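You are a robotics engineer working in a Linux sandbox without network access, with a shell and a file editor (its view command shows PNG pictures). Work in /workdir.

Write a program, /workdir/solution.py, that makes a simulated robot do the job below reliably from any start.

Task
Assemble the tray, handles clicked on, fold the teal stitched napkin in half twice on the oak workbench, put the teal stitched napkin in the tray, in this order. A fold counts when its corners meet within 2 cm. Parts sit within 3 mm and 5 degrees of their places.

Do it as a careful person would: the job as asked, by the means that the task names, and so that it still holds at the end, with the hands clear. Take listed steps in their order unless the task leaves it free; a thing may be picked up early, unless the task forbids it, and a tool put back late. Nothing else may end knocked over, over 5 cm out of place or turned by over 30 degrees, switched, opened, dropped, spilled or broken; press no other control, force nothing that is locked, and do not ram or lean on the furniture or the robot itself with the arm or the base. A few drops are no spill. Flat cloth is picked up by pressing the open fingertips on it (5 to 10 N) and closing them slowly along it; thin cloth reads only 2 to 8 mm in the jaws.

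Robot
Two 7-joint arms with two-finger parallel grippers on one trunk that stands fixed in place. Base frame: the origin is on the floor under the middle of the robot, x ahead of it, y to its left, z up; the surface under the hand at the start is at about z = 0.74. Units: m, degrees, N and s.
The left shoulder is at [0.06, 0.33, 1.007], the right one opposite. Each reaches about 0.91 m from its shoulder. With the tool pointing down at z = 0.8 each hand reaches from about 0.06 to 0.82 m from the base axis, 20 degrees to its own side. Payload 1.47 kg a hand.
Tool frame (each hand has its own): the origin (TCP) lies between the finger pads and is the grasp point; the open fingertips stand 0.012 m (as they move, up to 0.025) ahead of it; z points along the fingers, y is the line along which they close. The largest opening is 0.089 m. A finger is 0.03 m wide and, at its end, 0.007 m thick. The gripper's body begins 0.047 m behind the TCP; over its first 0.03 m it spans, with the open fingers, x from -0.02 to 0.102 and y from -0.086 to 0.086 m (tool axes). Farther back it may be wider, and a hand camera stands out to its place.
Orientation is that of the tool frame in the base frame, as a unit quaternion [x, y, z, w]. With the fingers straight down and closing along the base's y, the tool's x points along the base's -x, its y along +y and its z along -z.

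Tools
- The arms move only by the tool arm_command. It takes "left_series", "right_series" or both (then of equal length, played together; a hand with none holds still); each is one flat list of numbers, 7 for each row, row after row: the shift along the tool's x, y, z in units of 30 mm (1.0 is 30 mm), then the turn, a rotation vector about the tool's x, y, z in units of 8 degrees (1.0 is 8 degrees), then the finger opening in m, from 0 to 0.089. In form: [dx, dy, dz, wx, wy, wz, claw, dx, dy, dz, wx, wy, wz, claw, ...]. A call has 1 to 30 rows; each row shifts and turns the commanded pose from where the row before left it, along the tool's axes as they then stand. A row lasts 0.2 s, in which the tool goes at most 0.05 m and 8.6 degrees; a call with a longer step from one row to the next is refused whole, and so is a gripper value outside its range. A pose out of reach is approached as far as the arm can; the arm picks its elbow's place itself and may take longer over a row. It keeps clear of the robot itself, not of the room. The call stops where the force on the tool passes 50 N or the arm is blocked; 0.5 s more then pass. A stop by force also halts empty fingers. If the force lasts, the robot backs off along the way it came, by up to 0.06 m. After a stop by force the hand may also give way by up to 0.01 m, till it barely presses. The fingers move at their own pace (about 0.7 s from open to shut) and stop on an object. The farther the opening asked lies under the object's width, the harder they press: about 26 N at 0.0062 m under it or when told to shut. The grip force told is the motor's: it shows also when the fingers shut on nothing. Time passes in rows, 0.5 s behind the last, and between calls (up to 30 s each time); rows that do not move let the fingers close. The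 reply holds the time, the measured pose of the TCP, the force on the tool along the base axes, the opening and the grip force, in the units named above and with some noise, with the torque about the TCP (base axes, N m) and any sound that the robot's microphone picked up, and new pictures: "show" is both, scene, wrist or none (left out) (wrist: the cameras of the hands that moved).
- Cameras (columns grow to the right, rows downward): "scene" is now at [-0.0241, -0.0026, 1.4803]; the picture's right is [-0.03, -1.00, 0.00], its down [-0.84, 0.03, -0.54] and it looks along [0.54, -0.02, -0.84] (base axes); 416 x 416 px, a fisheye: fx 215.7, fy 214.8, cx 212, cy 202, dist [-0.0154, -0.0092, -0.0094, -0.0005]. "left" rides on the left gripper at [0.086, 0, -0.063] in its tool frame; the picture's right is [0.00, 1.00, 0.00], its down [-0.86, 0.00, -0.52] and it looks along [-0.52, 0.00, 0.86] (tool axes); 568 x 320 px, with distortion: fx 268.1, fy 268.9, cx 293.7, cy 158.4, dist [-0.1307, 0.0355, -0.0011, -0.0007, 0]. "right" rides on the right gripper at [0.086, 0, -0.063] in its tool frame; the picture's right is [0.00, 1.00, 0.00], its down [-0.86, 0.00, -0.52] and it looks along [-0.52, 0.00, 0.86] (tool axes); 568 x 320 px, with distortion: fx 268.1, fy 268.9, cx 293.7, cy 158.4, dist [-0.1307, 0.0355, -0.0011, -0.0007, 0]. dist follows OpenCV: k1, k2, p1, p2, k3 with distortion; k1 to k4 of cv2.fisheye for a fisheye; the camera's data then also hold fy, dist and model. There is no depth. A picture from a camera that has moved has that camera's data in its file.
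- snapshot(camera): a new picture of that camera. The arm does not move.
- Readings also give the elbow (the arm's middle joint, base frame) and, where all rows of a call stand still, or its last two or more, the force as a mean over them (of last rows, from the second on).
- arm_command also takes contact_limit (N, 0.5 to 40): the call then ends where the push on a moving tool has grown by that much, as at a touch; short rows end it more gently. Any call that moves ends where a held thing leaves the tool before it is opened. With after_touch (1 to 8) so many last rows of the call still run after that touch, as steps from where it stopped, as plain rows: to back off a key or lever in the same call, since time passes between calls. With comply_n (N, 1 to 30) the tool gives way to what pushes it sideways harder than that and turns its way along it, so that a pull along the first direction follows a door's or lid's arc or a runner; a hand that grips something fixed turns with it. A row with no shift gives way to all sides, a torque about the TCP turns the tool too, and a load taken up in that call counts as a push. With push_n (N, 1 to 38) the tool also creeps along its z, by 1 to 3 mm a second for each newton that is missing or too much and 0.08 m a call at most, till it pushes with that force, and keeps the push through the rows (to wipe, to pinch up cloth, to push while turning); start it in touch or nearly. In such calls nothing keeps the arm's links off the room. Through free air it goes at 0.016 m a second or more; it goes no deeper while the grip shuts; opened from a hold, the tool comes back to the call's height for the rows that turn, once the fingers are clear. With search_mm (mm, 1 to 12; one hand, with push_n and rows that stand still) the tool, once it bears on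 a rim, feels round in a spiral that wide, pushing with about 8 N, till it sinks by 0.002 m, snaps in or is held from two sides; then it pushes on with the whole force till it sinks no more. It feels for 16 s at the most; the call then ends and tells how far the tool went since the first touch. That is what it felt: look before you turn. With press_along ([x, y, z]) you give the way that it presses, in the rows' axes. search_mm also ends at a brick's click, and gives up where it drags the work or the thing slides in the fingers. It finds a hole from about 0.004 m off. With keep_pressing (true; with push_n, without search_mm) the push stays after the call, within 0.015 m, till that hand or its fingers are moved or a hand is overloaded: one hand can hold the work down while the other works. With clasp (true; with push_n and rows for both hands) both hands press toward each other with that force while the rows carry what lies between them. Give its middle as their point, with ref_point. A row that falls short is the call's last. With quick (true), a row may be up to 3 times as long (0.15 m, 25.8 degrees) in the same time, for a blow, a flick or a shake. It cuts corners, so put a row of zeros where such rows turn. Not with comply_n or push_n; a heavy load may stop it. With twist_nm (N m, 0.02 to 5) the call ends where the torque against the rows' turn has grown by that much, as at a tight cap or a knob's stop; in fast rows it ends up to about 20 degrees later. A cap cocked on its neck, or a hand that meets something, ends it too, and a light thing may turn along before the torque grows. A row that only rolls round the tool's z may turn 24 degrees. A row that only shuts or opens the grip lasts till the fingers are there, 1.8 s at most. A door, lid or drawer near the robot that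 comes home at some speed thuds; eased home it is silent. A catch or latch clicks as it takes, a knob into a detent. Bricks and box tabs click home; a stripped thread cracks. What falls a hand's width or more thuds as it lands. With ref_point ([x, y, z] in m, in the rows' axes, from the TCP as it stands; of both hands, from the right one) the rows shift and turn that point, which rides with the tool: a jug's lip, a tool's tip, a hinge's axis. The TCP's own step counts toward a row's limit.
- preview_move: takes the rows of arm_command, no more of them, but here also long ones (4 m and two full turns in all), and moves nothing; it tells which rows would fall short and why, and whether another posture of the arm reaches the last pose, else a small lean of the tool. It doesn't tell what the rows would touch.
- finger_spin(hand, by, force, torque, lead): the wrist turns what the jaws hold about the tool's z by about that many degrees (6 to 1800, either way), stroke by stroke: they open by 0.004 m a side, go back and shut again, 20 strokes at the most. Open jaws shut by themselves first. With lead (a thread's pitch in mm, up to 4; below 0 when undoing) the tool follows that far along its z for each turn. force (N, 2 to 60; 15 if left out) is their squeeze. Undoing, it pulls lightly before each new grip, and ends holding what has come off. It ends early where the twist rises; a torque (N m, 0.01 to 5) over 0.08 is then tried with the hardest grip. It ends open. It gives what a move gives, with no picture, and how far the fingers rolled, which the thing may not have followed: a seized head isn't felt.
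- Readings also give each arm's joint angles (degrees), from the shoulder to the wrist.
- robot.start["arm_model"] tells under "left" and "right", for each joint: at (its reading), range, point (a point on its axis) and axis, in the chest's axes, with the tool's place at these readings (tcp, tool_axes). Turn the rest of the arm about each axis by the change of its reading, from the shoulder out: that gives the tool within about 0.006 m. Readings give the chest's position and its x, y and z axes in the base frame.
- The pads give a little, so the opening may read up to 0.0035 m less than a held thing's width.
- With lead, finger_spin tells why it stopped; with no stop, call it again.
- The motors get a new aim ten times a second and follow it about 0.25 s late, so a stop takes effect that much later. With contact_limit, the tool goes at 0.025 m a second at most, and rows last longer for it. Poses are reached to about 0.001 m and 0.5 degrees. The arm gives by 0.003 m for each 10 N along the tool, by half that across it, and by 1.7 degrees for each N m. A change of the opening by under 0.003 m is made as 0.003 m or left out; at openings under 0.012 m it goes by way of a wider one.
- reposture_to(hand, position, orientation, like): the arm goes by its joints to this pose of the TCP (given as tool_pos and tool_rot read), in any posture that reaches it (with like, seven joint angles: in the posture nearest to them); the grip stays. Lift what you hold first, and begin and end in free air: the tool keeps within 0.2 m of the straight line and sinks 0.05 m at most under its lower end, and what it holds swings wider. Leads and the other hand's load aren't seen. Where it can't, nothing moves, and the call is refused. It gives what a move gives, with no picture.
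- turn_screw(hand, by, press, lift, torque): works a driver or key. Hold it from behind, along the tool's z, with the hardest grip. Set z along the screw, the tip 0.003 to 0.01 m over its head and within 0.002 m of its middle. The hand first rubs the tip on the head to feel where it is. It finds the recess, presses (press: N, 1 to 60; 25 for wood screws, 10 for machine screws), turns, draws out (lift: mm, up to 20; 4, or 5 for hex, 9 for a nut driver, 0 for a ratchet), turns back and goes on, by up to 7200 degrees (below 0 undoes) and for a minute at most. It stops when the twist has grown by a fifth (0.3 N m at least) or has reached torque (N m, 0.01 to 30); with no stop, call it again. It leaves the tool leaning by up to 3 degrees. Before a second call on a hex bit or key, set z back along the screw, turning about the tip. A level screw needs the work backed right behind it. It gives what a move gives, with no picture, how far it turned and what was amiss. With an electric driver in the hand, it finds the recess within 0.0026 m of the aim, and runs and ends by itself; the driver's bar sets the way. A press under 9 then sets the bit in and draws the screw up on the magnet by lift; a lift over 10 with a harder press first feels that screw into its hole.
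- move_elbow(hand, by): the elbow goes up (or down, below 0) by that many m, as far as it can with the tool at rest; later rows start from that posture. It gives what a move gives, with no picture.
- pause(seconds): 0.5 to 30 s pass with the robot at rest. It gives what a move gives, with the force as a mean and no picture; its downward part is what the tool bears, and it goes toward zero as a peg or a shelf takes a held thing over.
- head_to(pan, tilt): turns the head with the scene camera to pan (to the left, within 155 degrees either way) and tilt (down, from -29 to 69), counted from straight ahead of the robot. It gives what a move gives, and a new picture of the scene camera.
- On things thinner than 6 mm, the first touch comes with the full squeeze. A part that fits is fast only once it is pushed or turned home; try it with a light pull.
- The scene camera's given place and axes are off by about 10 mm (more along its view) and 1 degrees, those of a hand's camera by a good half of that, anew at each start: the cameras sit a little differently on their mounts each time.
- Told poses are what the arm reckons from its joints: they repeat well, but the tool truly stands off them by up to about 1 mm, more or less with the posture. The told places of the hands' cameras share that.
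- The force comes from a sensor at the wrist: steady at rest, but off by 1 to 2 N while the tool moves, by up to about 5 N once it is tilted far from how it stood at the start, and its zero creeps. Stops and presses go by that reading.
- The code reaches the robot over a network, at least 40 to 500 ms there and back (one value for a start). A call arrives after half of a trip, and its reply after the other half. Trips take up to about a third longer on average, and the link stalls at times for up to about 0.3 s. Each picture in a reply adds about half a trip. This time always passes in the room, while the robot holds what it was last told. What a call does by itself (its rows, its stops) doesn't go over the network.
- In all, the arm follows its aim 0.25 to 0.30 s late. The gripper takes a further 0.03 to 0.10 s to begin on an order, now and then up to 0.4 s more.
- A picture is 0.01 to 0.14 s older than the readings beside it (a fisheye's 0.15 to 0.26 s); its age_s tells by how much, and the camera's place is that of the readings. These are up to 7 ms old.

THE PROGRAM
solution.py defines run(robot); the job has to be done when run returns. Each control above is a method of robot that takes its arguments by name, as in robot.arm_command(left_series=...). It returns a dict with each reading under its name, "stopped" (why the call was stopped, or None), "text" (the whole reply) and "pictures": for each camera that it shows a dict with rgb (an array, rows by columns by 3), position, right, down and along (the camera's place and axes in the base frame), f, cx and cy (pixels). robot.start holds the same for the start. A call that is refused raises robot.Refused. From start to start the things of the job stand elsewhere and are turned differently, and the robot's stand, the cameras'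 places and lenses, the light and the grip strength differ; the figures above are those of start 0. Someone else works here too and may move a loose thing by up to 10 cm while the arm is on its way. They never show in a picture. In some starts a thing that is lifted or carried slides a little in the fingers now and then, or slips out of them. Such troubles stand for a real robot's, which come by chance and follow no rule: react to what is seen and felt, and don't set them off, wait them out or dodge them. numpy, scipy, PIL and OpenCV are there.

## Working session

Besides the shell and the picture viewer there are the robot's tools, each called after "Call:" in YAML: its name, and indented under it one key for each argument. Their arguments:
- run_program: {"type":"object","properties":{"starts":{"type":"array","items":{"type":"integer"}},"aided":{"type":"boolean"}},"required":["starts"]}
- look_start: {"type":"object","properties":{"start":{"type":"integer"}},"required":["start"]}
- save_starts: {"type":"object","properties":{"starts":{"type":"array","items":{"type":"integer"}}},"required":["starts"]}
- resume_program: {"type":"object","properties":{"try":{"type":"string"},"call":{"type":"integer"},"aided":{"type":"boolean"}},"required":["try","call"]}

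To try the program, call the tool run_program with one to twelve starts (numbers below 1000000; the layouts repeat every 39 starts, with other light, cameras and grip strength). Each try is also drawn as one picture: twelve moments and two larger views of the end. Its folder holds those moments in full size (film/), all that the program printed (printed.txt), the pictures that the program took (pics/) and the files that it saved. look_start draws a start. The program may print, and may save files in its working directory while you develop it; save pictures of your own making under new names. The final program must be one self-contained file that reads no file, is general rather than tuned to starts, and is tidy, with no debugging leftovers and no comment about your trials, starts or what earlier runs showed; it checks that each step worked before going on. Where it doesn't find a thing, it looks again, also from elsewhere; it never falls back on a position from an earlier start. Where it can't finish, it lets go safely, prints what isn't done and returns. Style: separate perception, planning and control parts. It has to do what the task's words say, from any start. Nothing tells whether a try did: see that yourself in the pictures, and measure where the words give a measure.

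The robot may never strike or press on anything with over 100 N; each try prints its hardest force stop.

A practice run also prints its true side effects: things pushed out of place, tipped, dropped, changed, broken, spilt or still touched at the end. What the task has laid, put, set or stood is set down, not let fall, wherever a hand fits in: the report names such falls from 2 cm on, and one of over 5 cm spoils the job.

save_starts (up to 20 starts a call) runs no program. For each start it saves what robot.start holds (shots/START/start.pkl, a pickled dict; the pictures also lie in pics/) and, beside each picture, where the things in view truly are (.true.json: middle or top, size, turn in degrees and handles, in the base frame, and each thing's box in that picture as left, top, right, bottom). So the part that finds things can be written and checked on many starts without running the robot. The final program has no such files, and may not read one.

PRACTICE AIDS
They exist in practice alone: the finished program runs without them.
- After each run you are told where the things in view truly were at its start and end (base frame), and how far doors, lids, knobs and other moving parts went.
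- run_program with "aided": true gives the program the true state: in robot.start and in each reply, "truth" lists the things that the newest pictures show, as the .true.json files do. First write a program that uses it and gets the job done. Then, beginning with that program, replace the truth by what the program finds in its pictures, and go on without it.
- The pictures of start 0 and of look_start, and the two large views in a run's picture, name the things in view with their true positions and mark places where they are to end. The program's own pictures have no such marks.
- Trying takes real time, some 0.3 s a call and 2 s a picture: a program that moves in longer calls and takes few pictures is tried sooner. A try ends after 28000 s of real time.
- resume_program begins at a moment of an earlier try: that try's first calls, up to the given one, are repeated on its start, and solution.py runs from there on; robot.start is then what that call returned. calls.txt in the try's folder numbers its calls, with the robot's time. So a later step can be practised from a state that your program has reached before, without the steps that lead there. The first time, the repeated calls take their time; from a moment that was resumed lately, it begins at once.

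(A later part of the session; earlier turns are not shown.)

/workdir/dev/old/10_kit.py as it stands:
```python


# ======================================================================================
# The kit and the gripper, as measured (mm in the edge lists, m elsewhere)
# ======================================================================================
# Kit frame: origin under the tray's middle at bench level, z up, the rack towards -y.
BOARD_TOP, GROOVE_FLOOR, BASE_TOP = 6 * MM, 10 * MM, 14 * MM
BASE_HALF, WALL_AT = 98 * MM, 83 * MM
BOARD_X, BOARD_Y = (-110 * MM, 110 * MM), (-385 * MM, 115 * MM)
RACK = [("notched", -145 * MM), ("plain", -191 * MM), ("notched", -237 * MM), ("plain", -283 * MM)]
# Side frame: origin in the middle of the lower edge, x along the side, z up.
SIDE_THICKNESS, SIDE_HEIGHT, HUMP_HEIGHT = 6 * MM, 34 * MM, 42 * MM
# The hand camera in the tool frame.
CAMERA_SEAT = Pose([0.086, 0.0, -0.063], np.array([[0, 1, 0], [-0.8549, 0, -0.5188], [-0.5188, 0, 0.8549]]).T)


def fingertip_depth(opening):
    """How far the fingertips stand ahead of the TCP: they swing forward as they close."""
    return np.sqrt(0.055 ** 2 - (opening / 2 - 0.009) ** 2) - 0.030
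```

View /workdir/dev/v.png

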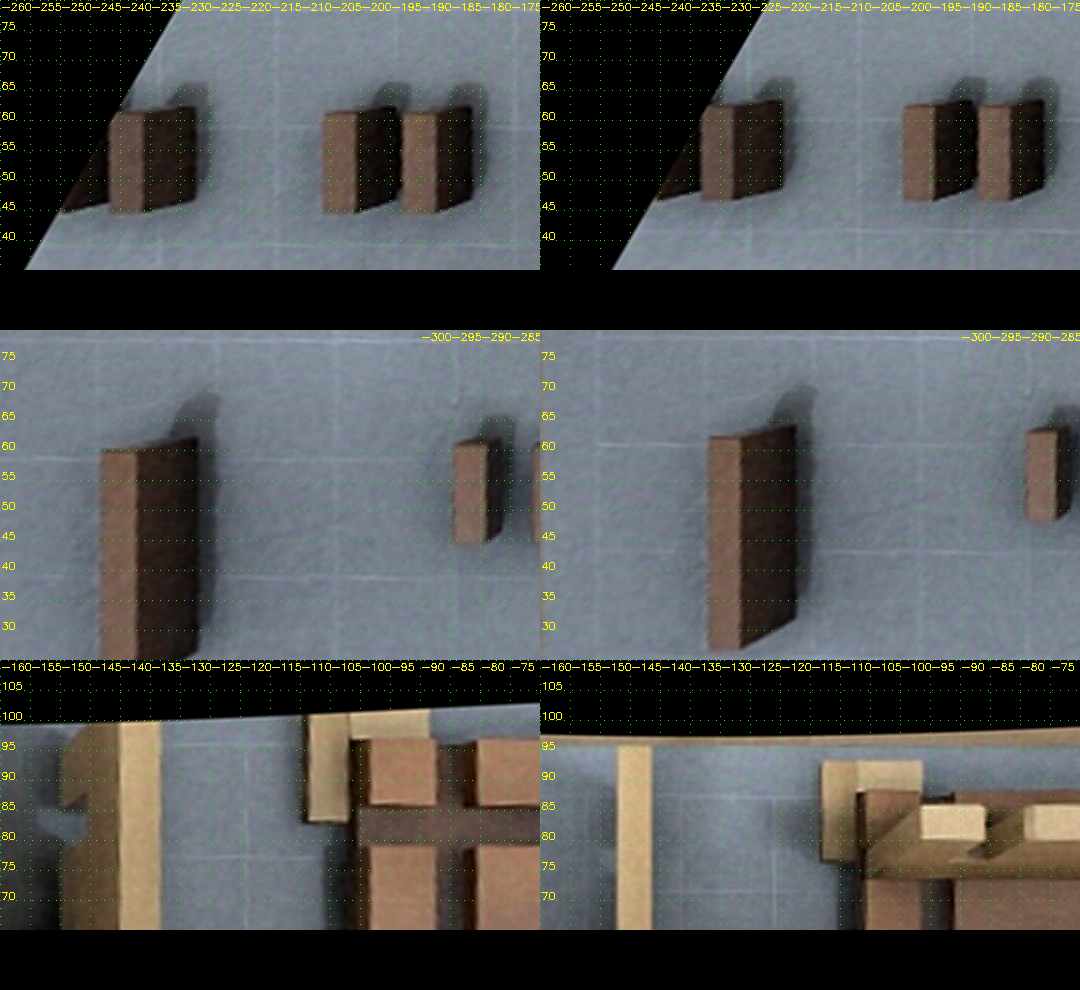

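```bash
cd /workdir; ls; wc -l src/*.py dev/*.py; cat src/00_head.py src/10_kit.py
```

```text
__pycache__
dev
pics
runs
shots
solution.py
src
start0
   160 src/00_head.py
   100 src/10_kit.py
   195 src/20_camera.py
   224 src/30_find.py
   231 src/40_plan.py
   180 src/50_control.py
   262 src/60_tray.py
    13 src/90_run.py
    71 dev/devtools.py
    55 dev/dv.py
    21 dev/kin0.py
    49 dev/lib0.py
    66 dev/meas.py
    12 dev/mont.py
    10 dev/pk.py
  1365 dev/sol.py
    23 dev/summ.py
    20 dev/summ2.py
    38 dev/t_calib.py
    19 dev/t_col.py
    10 dev/t_col2.py
     6 dev/t_kit.py
     8 dev/t_m.py
    17 dev/t_plan.py
    26 dev/x_calib.py
    28 dev/x_h1.py
    33 dev/x_h2.py
    17 dev/x_n1.py
    31 dev/x_n10.py
    24 dev/x_n11.py
    22 dev/x_n12.py
    34 dev/x_n2.py
    25 dev/x_n3.py
    40 dev/x_n4.py
    39 dev/x_n5.py
    49 dev/x_n6.py
    64 dev/x_n7.py
    14 dev/x_n8.py
    14 dev/x_n9.py
    23 dev/x_p.py
    53 dev/x_side1.py
   166 dev/xl.py
  3857 total
"""Assemble the napkin tray, click its handles on, fold the napkin twice and lay it in the tray.

Lengths are in metres and angles in degrees; the outlines of parts are listed in millimetres.
"""
import functools
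import itertools

import cv2
import numpy as np
from scipy.ndimage import map_coordinates
from scipy.optimize import least_squares
from scipy.spatial.transform import Rotation

MM = 0.001
X, Y, Z = np.eye(3)
RANDOM = np.random.default_rng(0)


class Failed(Exception):
    """The job cannot go on."""


class Mishap(Exception):
    """One attempt at a step went wrong; the step may be tried again."""


# ======================================================================================
# Geometry
# ======================================================================================
def length(v):
    return np.linalg.norm(v, axis=-1)


def unit(v):
    return np.asarray(v, float) / np.maximum(length(v), 1e-12)[..., None]


def rotation(vector):
    return cv2.Rodrigues(np.asarray(vector, float))[0]


def rotation_vector(matrix):
    return Rotation.from_matrix(matrix).as_rotvec()


def turn(axis, degrees):
    return rotation(unit(axis) * np.radians(degrees))


def wrap(degrees):
    return (degrees + 180.0) % 360.0 - 180.0


def heading(v):
    return np.degrees(np.arctan2(v[1], v[0]))


def direction(degrees):
    return np.array([np.cos(np.radians(degrees)), np.sin(np.radians(degrees)), 0.0])


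def angle_between(a, b):
    return np.degrees(np.arccos(np.clip(unit(a) @ unit(b), -1.0, 1.0)))


def at_level(point, z):
    return np.array([point[0], point[1], z])


class Pose:
    """A rigid frame: position p and axes R (columns)."""

    def __init__(self, p=(0, 0, 0), R=np.eye(3)):
        self.p, self.R = np.array(p, float), np.array(R, float)

    def __matmul__(self, other):
        return Pose(self.p + self.R @ other.p, self.R @ other.R)

    def __call__(self, points):
        return np.asarray(points, float) @ self.R.T + self.p

    def inv(self):
        return Pose(-self.R.T @ self.p, self.R.T)

    def shifted(self, shift):
        return Pose(self.p + shift, self.R)

    def raised(self, height):
        return self.shifted(Z * height)

    def turned(self, axis, degrees, about=None):
        about = self.p if about is None else about
        R = turn(axis, degrees)
        return Pose(about + R @ (self.p - about), R @ self.R)

    def nudged(self, six):
        """This pose after a small shift and turn given in its own axes."""
        return self @ Pose(six[:3], rotation(six[3:6]))

    def reversed(self):
        """This pose turned half round about its own z."""
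        return Pose(self.p, self.R * [-1, -1, 1])

    def upright(self):
        return Pose(self.p, turn(Z, self.yaw))

    @property
    def yaw(self):
        return heading(self.R[:, 0])

    @property
    def tilt(self):
        return angle_between(self.R[:, 2], Z)


def tool_axes(facing, pitch=0.0):
    """Fingers down, the camera's side towards `facing`; pitch swings the fingertips that way."""
    return turn(Z, facing) @ np.diag([1.0, -1.0, -1.0]) @ turn(Y, pitch)


class Box:
    """A solid block between two corners (mm) of a frame."""

    def __init__(self, frame, corner, opposite):
        corner, opposite = np.array(corner) * MM, np.array(opposite) * MM
        self.pose, self.half = frame @ Pose((corner + opposite) / 2), np.abs(opposite - corner) / 2
        self.to_own, extent = self.pose.inv(), np.abs(self.pose.R) @ self.half
        self.low, self.high = self.pose.p - extent, self.pose.p + extent

    def distance(self, points):
        """How far the points are outside the block; below zero inside it."""
        excess = np.abs(self.to_own(points)) - self.half
        return length(np.maximum(excess, 0.0)) + np.minimum(excess.max(-1), 0.0)

    def hides(self, eye, points):
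        start = self.to_own(eye)
        step = self.to_own(points) - start
        step[np.abs(step) < 1e-9] = 1e-9
        near, far = (-self.half - start) / step, (self.half - start) / step
        enter, leave = np.minimum(near, far).max(-1), np.maximum(near, far).min(-1)
        return (enter < leave) & (enter > 0) & ((1 - enter) * length(step) > 2 * MM)

    def skin(self, spacing):
        ticks = [np.linspace(-h, h, int(np.ceil(2 * h / spacing)) + 1) for h in self.half]
        grid = np.stack(np.meshgrid(*ticks), -1).reshape(-1, 3)
        return self.pose(grid[(np.abs(grid) > self.half - 1e-9).any(1)])


def hidden_by(boxes, eye, points):
    hidden = np.zeros(np.shape(points)[:-1], bool)
    for box in boxes:
        hidden |= box.hides(eye, points)
    return hidden


def keeps_clear(points, boxes, margin):
    """Whether all the points are at least the margin away from all the boxes."""
    low, high = points.min(0) - margin, points.max(0) + margin
    return not any((box.low < high).all() and (box.high > low).all() and box.distance(points).min() < margin
                   for box in boxes)


# ======================================================================================
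# Models of the gripper and of the tray kit
# ======================================================================================
BENCH_LEVEL = 0.74
WIDE_OPEN = 0.089
CAMERA_SEAT = Pose([0.086, 0.0, -0.063], np.array([[0, 1, 0], [-0.8549, 0, -0.5188], [-0.5188, 0, 0.8549]]).T)


def fingertip_depth(opening):
    """How far the fingertips stand ahead of the TCP: they swing forward as they close."""
    return np.sqrt(0.055 ** 2 - (opening / 2 - 0.009) ** 2) - 0.030


def finger_boxes(tool, opening):
    tip, inner = fingertip_depth(opening) / MM, opening / 2 / MM
    steps = [(15, 7, tip, tip - 17), (15, 11.5, tip - 17, tip - 40), (17, 25, tip - 40, tip - 57), (19, 38, tip - 57, -47)]
    return [Box(tool, (-half, side * inner, front), (half, side * (inner + thickness), back))
            for half, thickness, front, back in steps for side in (-1, 1)]


def body_boxes(tool):
    return [Box(tool, (-20, -86, -47), (20, 86, -77)), Box(tool, (20, -50, -47), (106, 50, -90)),
            Box(tool, (-48, -60, -77), (55, 60, -270))]


@functools.lru_cache(maxsize=64)
def gripper_outline(opening):
    """Points on the gripper's surface, in the tool frame."""
    return np.concatenate([box.skin(5 * MM) for box in finger_boxes(Pose(), opening)]
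                          + [box.skin(20 * MM) for box in body_boxes(Pose())])


class Part:
    """A side or a handle. Its frame: the middle of its lower edge, x along it, z up."""

    SHAPES = {
        "plain side": [((-98, -3, 0), (98, 3, 34))],
        "notched side": [((-98, -3, 0), (98, 3, 34)), ((22.5, -3, 34), (46, 3, 42)), ((-46, -3, 34), (-22.5, 3, 42))],
        "handle": [((-22, -5, 0), (22, 5, 14)), ((14.5, -2.5, 14), (19.5, 2.5, 33)),
                   ((-19.5, -2.5, 14), (-14.5, 2.5, 33)), ((-17, -2.5, 30.5), (17, 2.5, 35.5))]}

    def __init__(self, kind, pose, place=None):
        self.kind, self.pose, self.place, self.fitted = kind, pose, place, False
        self.outline = np.concatenate([box.skin(6 * MM) for box in self.boxes(Pose())])
        self.thickness = 10 * MM if kind == "handle" else 6 * MM
        self.centre = Z * 17 * MM

    def boxes(self, pose=None):
        return [Box(pose or self.pose, *corners) for corners in self.SHAPES[self.kind]]

    @property
    def middle(self):
        return self.pose(self.centre)


class Kit:
    """The parts board with all that is on it. Its frame: under the tray's middle, the rack towards -y."""

    BOARD, BASE = ((-110, -385, 0), (110, 115, 6)), ((-106, -106, 6), (106, 106, 14))
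    RACK = (-145, -191, -237, -283)
    FLOOR, WALL_AT, WALL_TOP = 14 * MM, 83 * MM, 44 * MM
    SEATS = (Pose([0, 0.083, 0.034]), Pose([0, -0.083, 0.034]))

    def __init__(self, pose):
        self.pose, self.handles = pose, []
        orders = [("plain side", self.RACK[1], 90), ("plain side", self.RACK[3], -90),
                  ("notched side", self.RACK[0], 180), ("notched side", self.RACK[2], 0)]
        self.sides = [Part(kind, pose @ Pose([0, y * MM, 6 * MM]),
                           Pose(R=turn(Z, yaw)) @ Pose([0, -self.WALL_AT, 10 * MM])) for kind, y, yaw in orders]

    @property
    def level(self):
        return self.pose.p[2]

    @property
    def parts(self):
        return self.sides + self.handles

    def move_to(self, pose):
        """Take a new estimate of the frame; what is fitted to the tray goes with it."""
        change, self.pose = pose @ self.pose.inv(), pose
        for part in self.parts:
            if part.fitted:
                part.pose = change @ part.pose

    def floors(self):
        bench = Box(Pose([0, 0, self.level]), (-2000, -2000, -200), (2000, 2000, 0))
        return [bench, Box(self.pose, *self.BOARD), Box(self.pose, *self.BASE)]

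    def uprights(self, without=None):
        blocks = [((47 * a, y + 3.6 * b, 6), (63 * a, y + 8.8 * b, 18))
                  for y in self.RACK for a in (-1, 1) for b in (-1, 1)]
        pegs = [((32 * a, -338, 6), (64 * a, -332, 22)) for a in (-1, 1)]
        return ([Box(self.pose, *corners) for corners in blocks + pegs]
                + [box for part in self.parts if part is not without for box in part.boxes()])

    def solids(self, without=None):
        return self.floors() + self.uprights(without)
```

```bash
cd /workdir; cat src/20_camera.py; ls runs/034_start2/ runs/034_start2/pics | head -60; head -c 600 runs/034_start2/meta.jsonl
```

```text
# ======================================================================================
# Perception: cameras and general fitting
# ======================================================================================
class Lens:
    """What is learnt about one camera: how it sits on its mount and how it renders the bench."""

    def __init__(self):
        self.error = np.zeros(6)
        self.bench_colour = None


class View:
    """One picture, with the mapping between its pixels and the base frame."""

    def __init__(self, picture, lens, opening=None):
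        self.lens, self.data, self.opening = lens, picture, opening
        u, _, vt = np.linalg.svd(np.array([picture["right"], picture["down"], picture["along"]]).T)
        self.told = Pose(picture["position"], u @ vt)
        self.tool = self.told @ CAMERA_SEAT.inv()
        self.fingers = [] if opening is None else finger_boxes(self.tool, opening)
        self.rgb = picture["rgb"].astype(np.float32)
        self.height, self.width = self.rgb.shape[:2]
        self.wood = cv2.GaussianBlur(self.rgb @ np.float32([0.5, 0.5, 0.0]), (0, 0), 0.6)
        self.logs = np.log(cv2.GaussianBlur(self.rgb, (0, 0), 0.7) + 3.0)
        if lens.bench_colour is None:
            self.learn_bench_colour()

    def learn_bench_colour(self):
        """The bench is the commonest warm colour on the level where it stands."""
        grid = np.mgrid[0.3:0.95:0.01, -0.8:0.6:0.01].reshape(2, -1).T
        pixels = self.project(np.c_[grid, np.full(len(grid), BENCH_LEVEL)])
        column, row = pixels[self.inside(pixels)].astype(int).T
        colours = self.logs[row, column]
        colours = colours[colours[:, 1] > np.percentile(colours[:, 1], 30)]
        tints = np.diff(colours, axis=1)
        support = (length(tints[:, None] - tints[None, ::5]) < 0.05).sum(1) * (tints.sum(1) < -0.15)
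        self.lens.bench_colour = np.median(colours[length(tints - tints[np.argmax(support)]) < 0.05], axis=0)

    def colours(self):
        """Redness, blueness and brightness of each pixel, as log ratios to the bench's."""
        red, green, blue = np.moveaxis(self.logs - self.lens.bench_colour, -1, 0)
        return red - green, blue - green, green

    def pose(self, error=None):
        return self.told.nudged(self.lens.error if error is None else error)

    @property
    def eye(self):
        return self.pose().p

    def _to_pixels(self, q):
        d = self.data
        k = d["dist"]
        depth = np.maximum(q[..., 2], 1e-3)
        x, y = q[..., 0] / depth, q[..., 1] / depth
        r2 = x * x + y * y
        if d["model"] == "fisheye":
            r = np.sqrt(r2) + 1e-12
            t = np.arctan(r)
            scale = t * (1 + k[0] * t ** 2 + k[1] * t ** 4 + k[2] * t ** 6 + k[3] * t ** 8) / r
            u, v = x * scale, y * scale
        else:
            bounded = np.minimum(r2, 3.0)
            scale = 1 + bounded * (k[0] + bounded * (k[1] + bounded * k[4]))
            u = x * scale + 2 * k[2] * x * y + k[3] * (r2 + 2 * x * x)
            v = y * scale + k[2] * (r2 + 2 * y * y) + 2 * k[3] * x * y
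        return np.stack([u * d["f"] + d["cx"], v * d["fy"] + d["cy"]], -1)

    def project(self, points, error=None):
        return self._to_pixels(self.pose(error).inv()(points))

    def rays(self, pixels):
        """Directions (base frame) in which the camera sees these pixels."""
        pixels = np.asarray(pixels, float)
        q = np.zeros(pixels.shape[:-1] + (3,)) + Z
        for _ in range(20):
            q[..., :2] += (pixels - self._to_pixels(q)) / self.data["f"]
        return unit(q @ self.pose().R.T)

    def on_level(self, pixels, z):
        rays = self.rays(pixels)
        return self.eye + rays * ((z - self.eye[2]) / np.minimum(rays[..., 2], -1e-3))[..., None]

    def pixels_per_metre(self, point):
        return self.data["f"] / max(self.pose().inv()(point)[2], 0.02)

    def inside(self, pixels, border=2):
        return ((pixels[..., 0] > border) & (pixels[..., 0] < self.width - 1 - border)
                & (pixels[..., 1] > border) & (pixels[..., 1] < self.height - 1 - border))

    def sees(self, points, solids=()):
        return self.inside(self.project(points), 4) & ~hidden_by([*solids, *self.fingers], self.eye, points)

    def from_above(self, image, centre, half, step, blank=0.0):
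        """The image as it would look from straight above: rows along x, columns along y."""
        ticks = np.arange(-half, half + step / 2, step)
        points = centre + ticks[:, None, None] * X + ticks[None, :, None] * Y
        pixels = self.project(points).astype(np.float32)
        flat = cv2.remap(image.astype(np.float32), pixels[..., 0], pixels[..., 1], cv2.INTER_LINEAR)
        return np.where(self.sees(points), flat, np.float32(blank)), points


def sample(image, pixels):
    return map_coordinates(image, [pixels[..., 1], pixels[..., 0]], order=1, mode="nearest")


def ramp(values, zero, one):
    return np.clip((values - zero) / (one - zero), 0.0, 1.0)


def softened(residuals, scale):
    """Residuals whose squares grow slowly beyond `scale`, so that false matches count little."""
    return np.sign(residuals) * scale * np.sqrt(np.log1p((residuals / scale) ** 2))


class Edges:
    """Points on a thing's edges, with each edge's direction and the way off its bright face."""

    def __init__(self, segments, spacing=4 * MM):
        points, along, outward = [], [], []
        for a, b, out in segments:
            a, b = np.array(a) * MM, np.array(b) * MM
            count = max(3, int(round(length(b - a) / spacing)) + 1)
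            points += list(np.linspace(a, b, count))
            along += [unit(b - a)] * count
            outward += [out] * count
        self.points, self.along, self.outward = (np.array(v, float) for v in (points, along, outward))

    def match(self, view, pose, span, solids=()):
        """Look across each visible edge for the step down in brightness.

        Gives the matched model points, the picture's normals there, the pixels found and
        how many points were looked for.
        """
        keep = view.sees(pose(self.points + 0.5 * MM * self.outward), solids)
        world = pose(self.points[keep])
        pixels = view.project(world)
        tangent = view.project(world + 1e-4 * self.along[keep] @ pose.R.T) - pixels
        normal = unit(np.c_[-tangent[:, 1], tangent[:, 0]])
        away = view.project(world + 1e-4 * self.outward[keep] @ pose.R.T) - pixels
        normal *= np.sign((away * normal).sum(1))[:, None]
        offsets = np.arange(-span - 1.0, span + 1.01, 0.25)
        line = pixels[:, None] + offsets[None, :, None] * normal[:, None]
        beside = np.c_[normal[:, 1], -normal[:, 0]][:, None]
        profile = sum(sample(view.wood, line + k * beside) for k in (-1, 0, 1)) / 3
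        drop, offsets = profile[:, :-6] - profile[:, 6:], offsets[3:-3]
        best = np.clip(np.argmax(drop * np.exp(-0.35 * (offsets / span) ** 2), axis=1), 1, len(offsets) - 2)
        rows = np.arange(len(best))
        a, b, c = drop[rows, best - 1], drop[rows, best], drop[rows, best + 1]
        found = offsets[best] + 0.25 * np.clip(0.5 * (a - c) / np.minimum(a - 2 * b + c, -1e-6), -1, 1)
        good = (b > 3.0) & (np.abs(found) < span)
        return self.points[keep][good], normal[good], (pixels + found[:, None] * normal)[good], len(rows)

    def fit(self, views, guess, doubt, solids=lambda pose: (), spans=(9, 5, 2.5, 2)):
        """The pose near the guess whose edges fit the views, and the share of edges that are found.

        `doubt` tells how far off the guess may be, along and about its own axes.
        """
        scale, x = np.r_[np.array(doubt[:3]) * MM, np.radians(doubt[3:])], np.zeros(6)
        for span in spans:
            pose = guess.nudged(x * scale)
            matches = [self.match(view, pose, span, solids(pose)) for view in views]

            def misfit(x):
                return np.concatenate([edge_misfit(view, guess.nudged(x * scale), match)
                                       for view, match in zip(views, matches)])
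            x = least_squares(lambda x: np.r_[softened(misfit(x), span / 4) / 0.5, x], x, max_nfev=8).x
        return guess.nudged(x * scale), (np.abs(misfit(x)) < 0.9).sum() / max(sum(m[3] for m in matches), 20)


def edge_misfit(view, pose, match, error=None):
    points, normal, pixels, _ = match
    return ((view.project(pose(points), error) - pixels) * normal).sum(1)


def placed(points, positions, axes):
    """Model points as they lie under each of many poses."""
    return np.einsum("nij,kj->nki", axes, points, optimize=True) + positions[:, None]


def search_poses(score, positions, axes, shift, angle, keep=60, rounds=8, brood=30):
    """Improve the best of many random poses by ever smaller random steps; best first."""
    scores = np.concatenate([score(positions[k:k + 4000], axes[k:k + 4000]) for k in range(0, len(axes), 4000)])
    for size in 0.75 ** np.arange(rounds):
        best = np.argsort(-scores)[:keep]
        positions, axes = np.repeat(positions[best], brood, 0), np.repeat(axes[best], brood, 0)
        steps = RANDOM.normal(size=(len(axes), 6)) * size * (np.arange(len(axes)) % brood > 0)[:, None]
        positions = positions + np.einsum("nij,nj->ni", axes, steps[:, :3] * shift)
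        axes = axes @ Rotation.from_rotvec(steps[:, 3:] * angle, degrees=True).as_matrix()
        scores = score(positions, axes)
        winners = scores.reshape(-1, brood).argmax(1) + brood * np.arange(len(best))
        positions, axes, scores = positions[winners], axes[winners], scores[winners]
    return [Pose(positions[k], axes[k]) for k in np.argsort(-scores)]
runs/034_start2/:
calls.txt
film
film.png
log.txt
meta.jsonl
pics
printed.txt
solution.py
state_survey.pkl

runs/034_start2/pics:
000_left.json
000_left.png
000_right.json
000_right.png
000_scene.json
000_scene.png
005_scene.json
005_scene.png
007_scene.json
007_scene.png
009_right.json
009_right.png
012_right.json
012_right.png
014_right.json
014_right.png
018_left.json
018_left.png
021_left.json
021_left.png
025_right.json
025_right.png
027_right.json
027_right.png
030_right.json
030_right.png
033_right.json
033_right.png
035_right.json
035_right.png
041_right.json
041_right.png
043_right.json
043_right.png
052_right.json
052_right.png
065_right.json
065_right.png
067_right.json
067_right.png
075_right.json
075_right.png
088_right.json
088_right.png
091_right.json
091_right.png
093_right.json
093_right.png
{"n": 1, "name": "reposture_to", "t": 3.0, "w": {"left": 0.0888, "right": 0.0888}, "truth": null}
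{"n": 2, "name": "reposture_to", "t": 6.9, "w": {"left": 0.0888, "right": 0.0888}, "truth": null}
{"n": 3, "name": "arm_command", "t": 7.7, "w": {"left": 0.0888, "right": 0.0888}, "truth": null}
{"n": 4, "name": "head_to", "t": 8.8, "w": {"left": 0.0888, "right": 0.0888}, "truth": [{"name": "notched tray side", "centre": [0.638, -0.27, 0.767], "size": [0.196, 0.006, 0.042], "yaw": 0.0, "tilt": 0, "foot_top_z": [0.746, 0.788]}, {"name": "plain tray side", "centre": [0.638, -0.316, 0.763], "size": [
```

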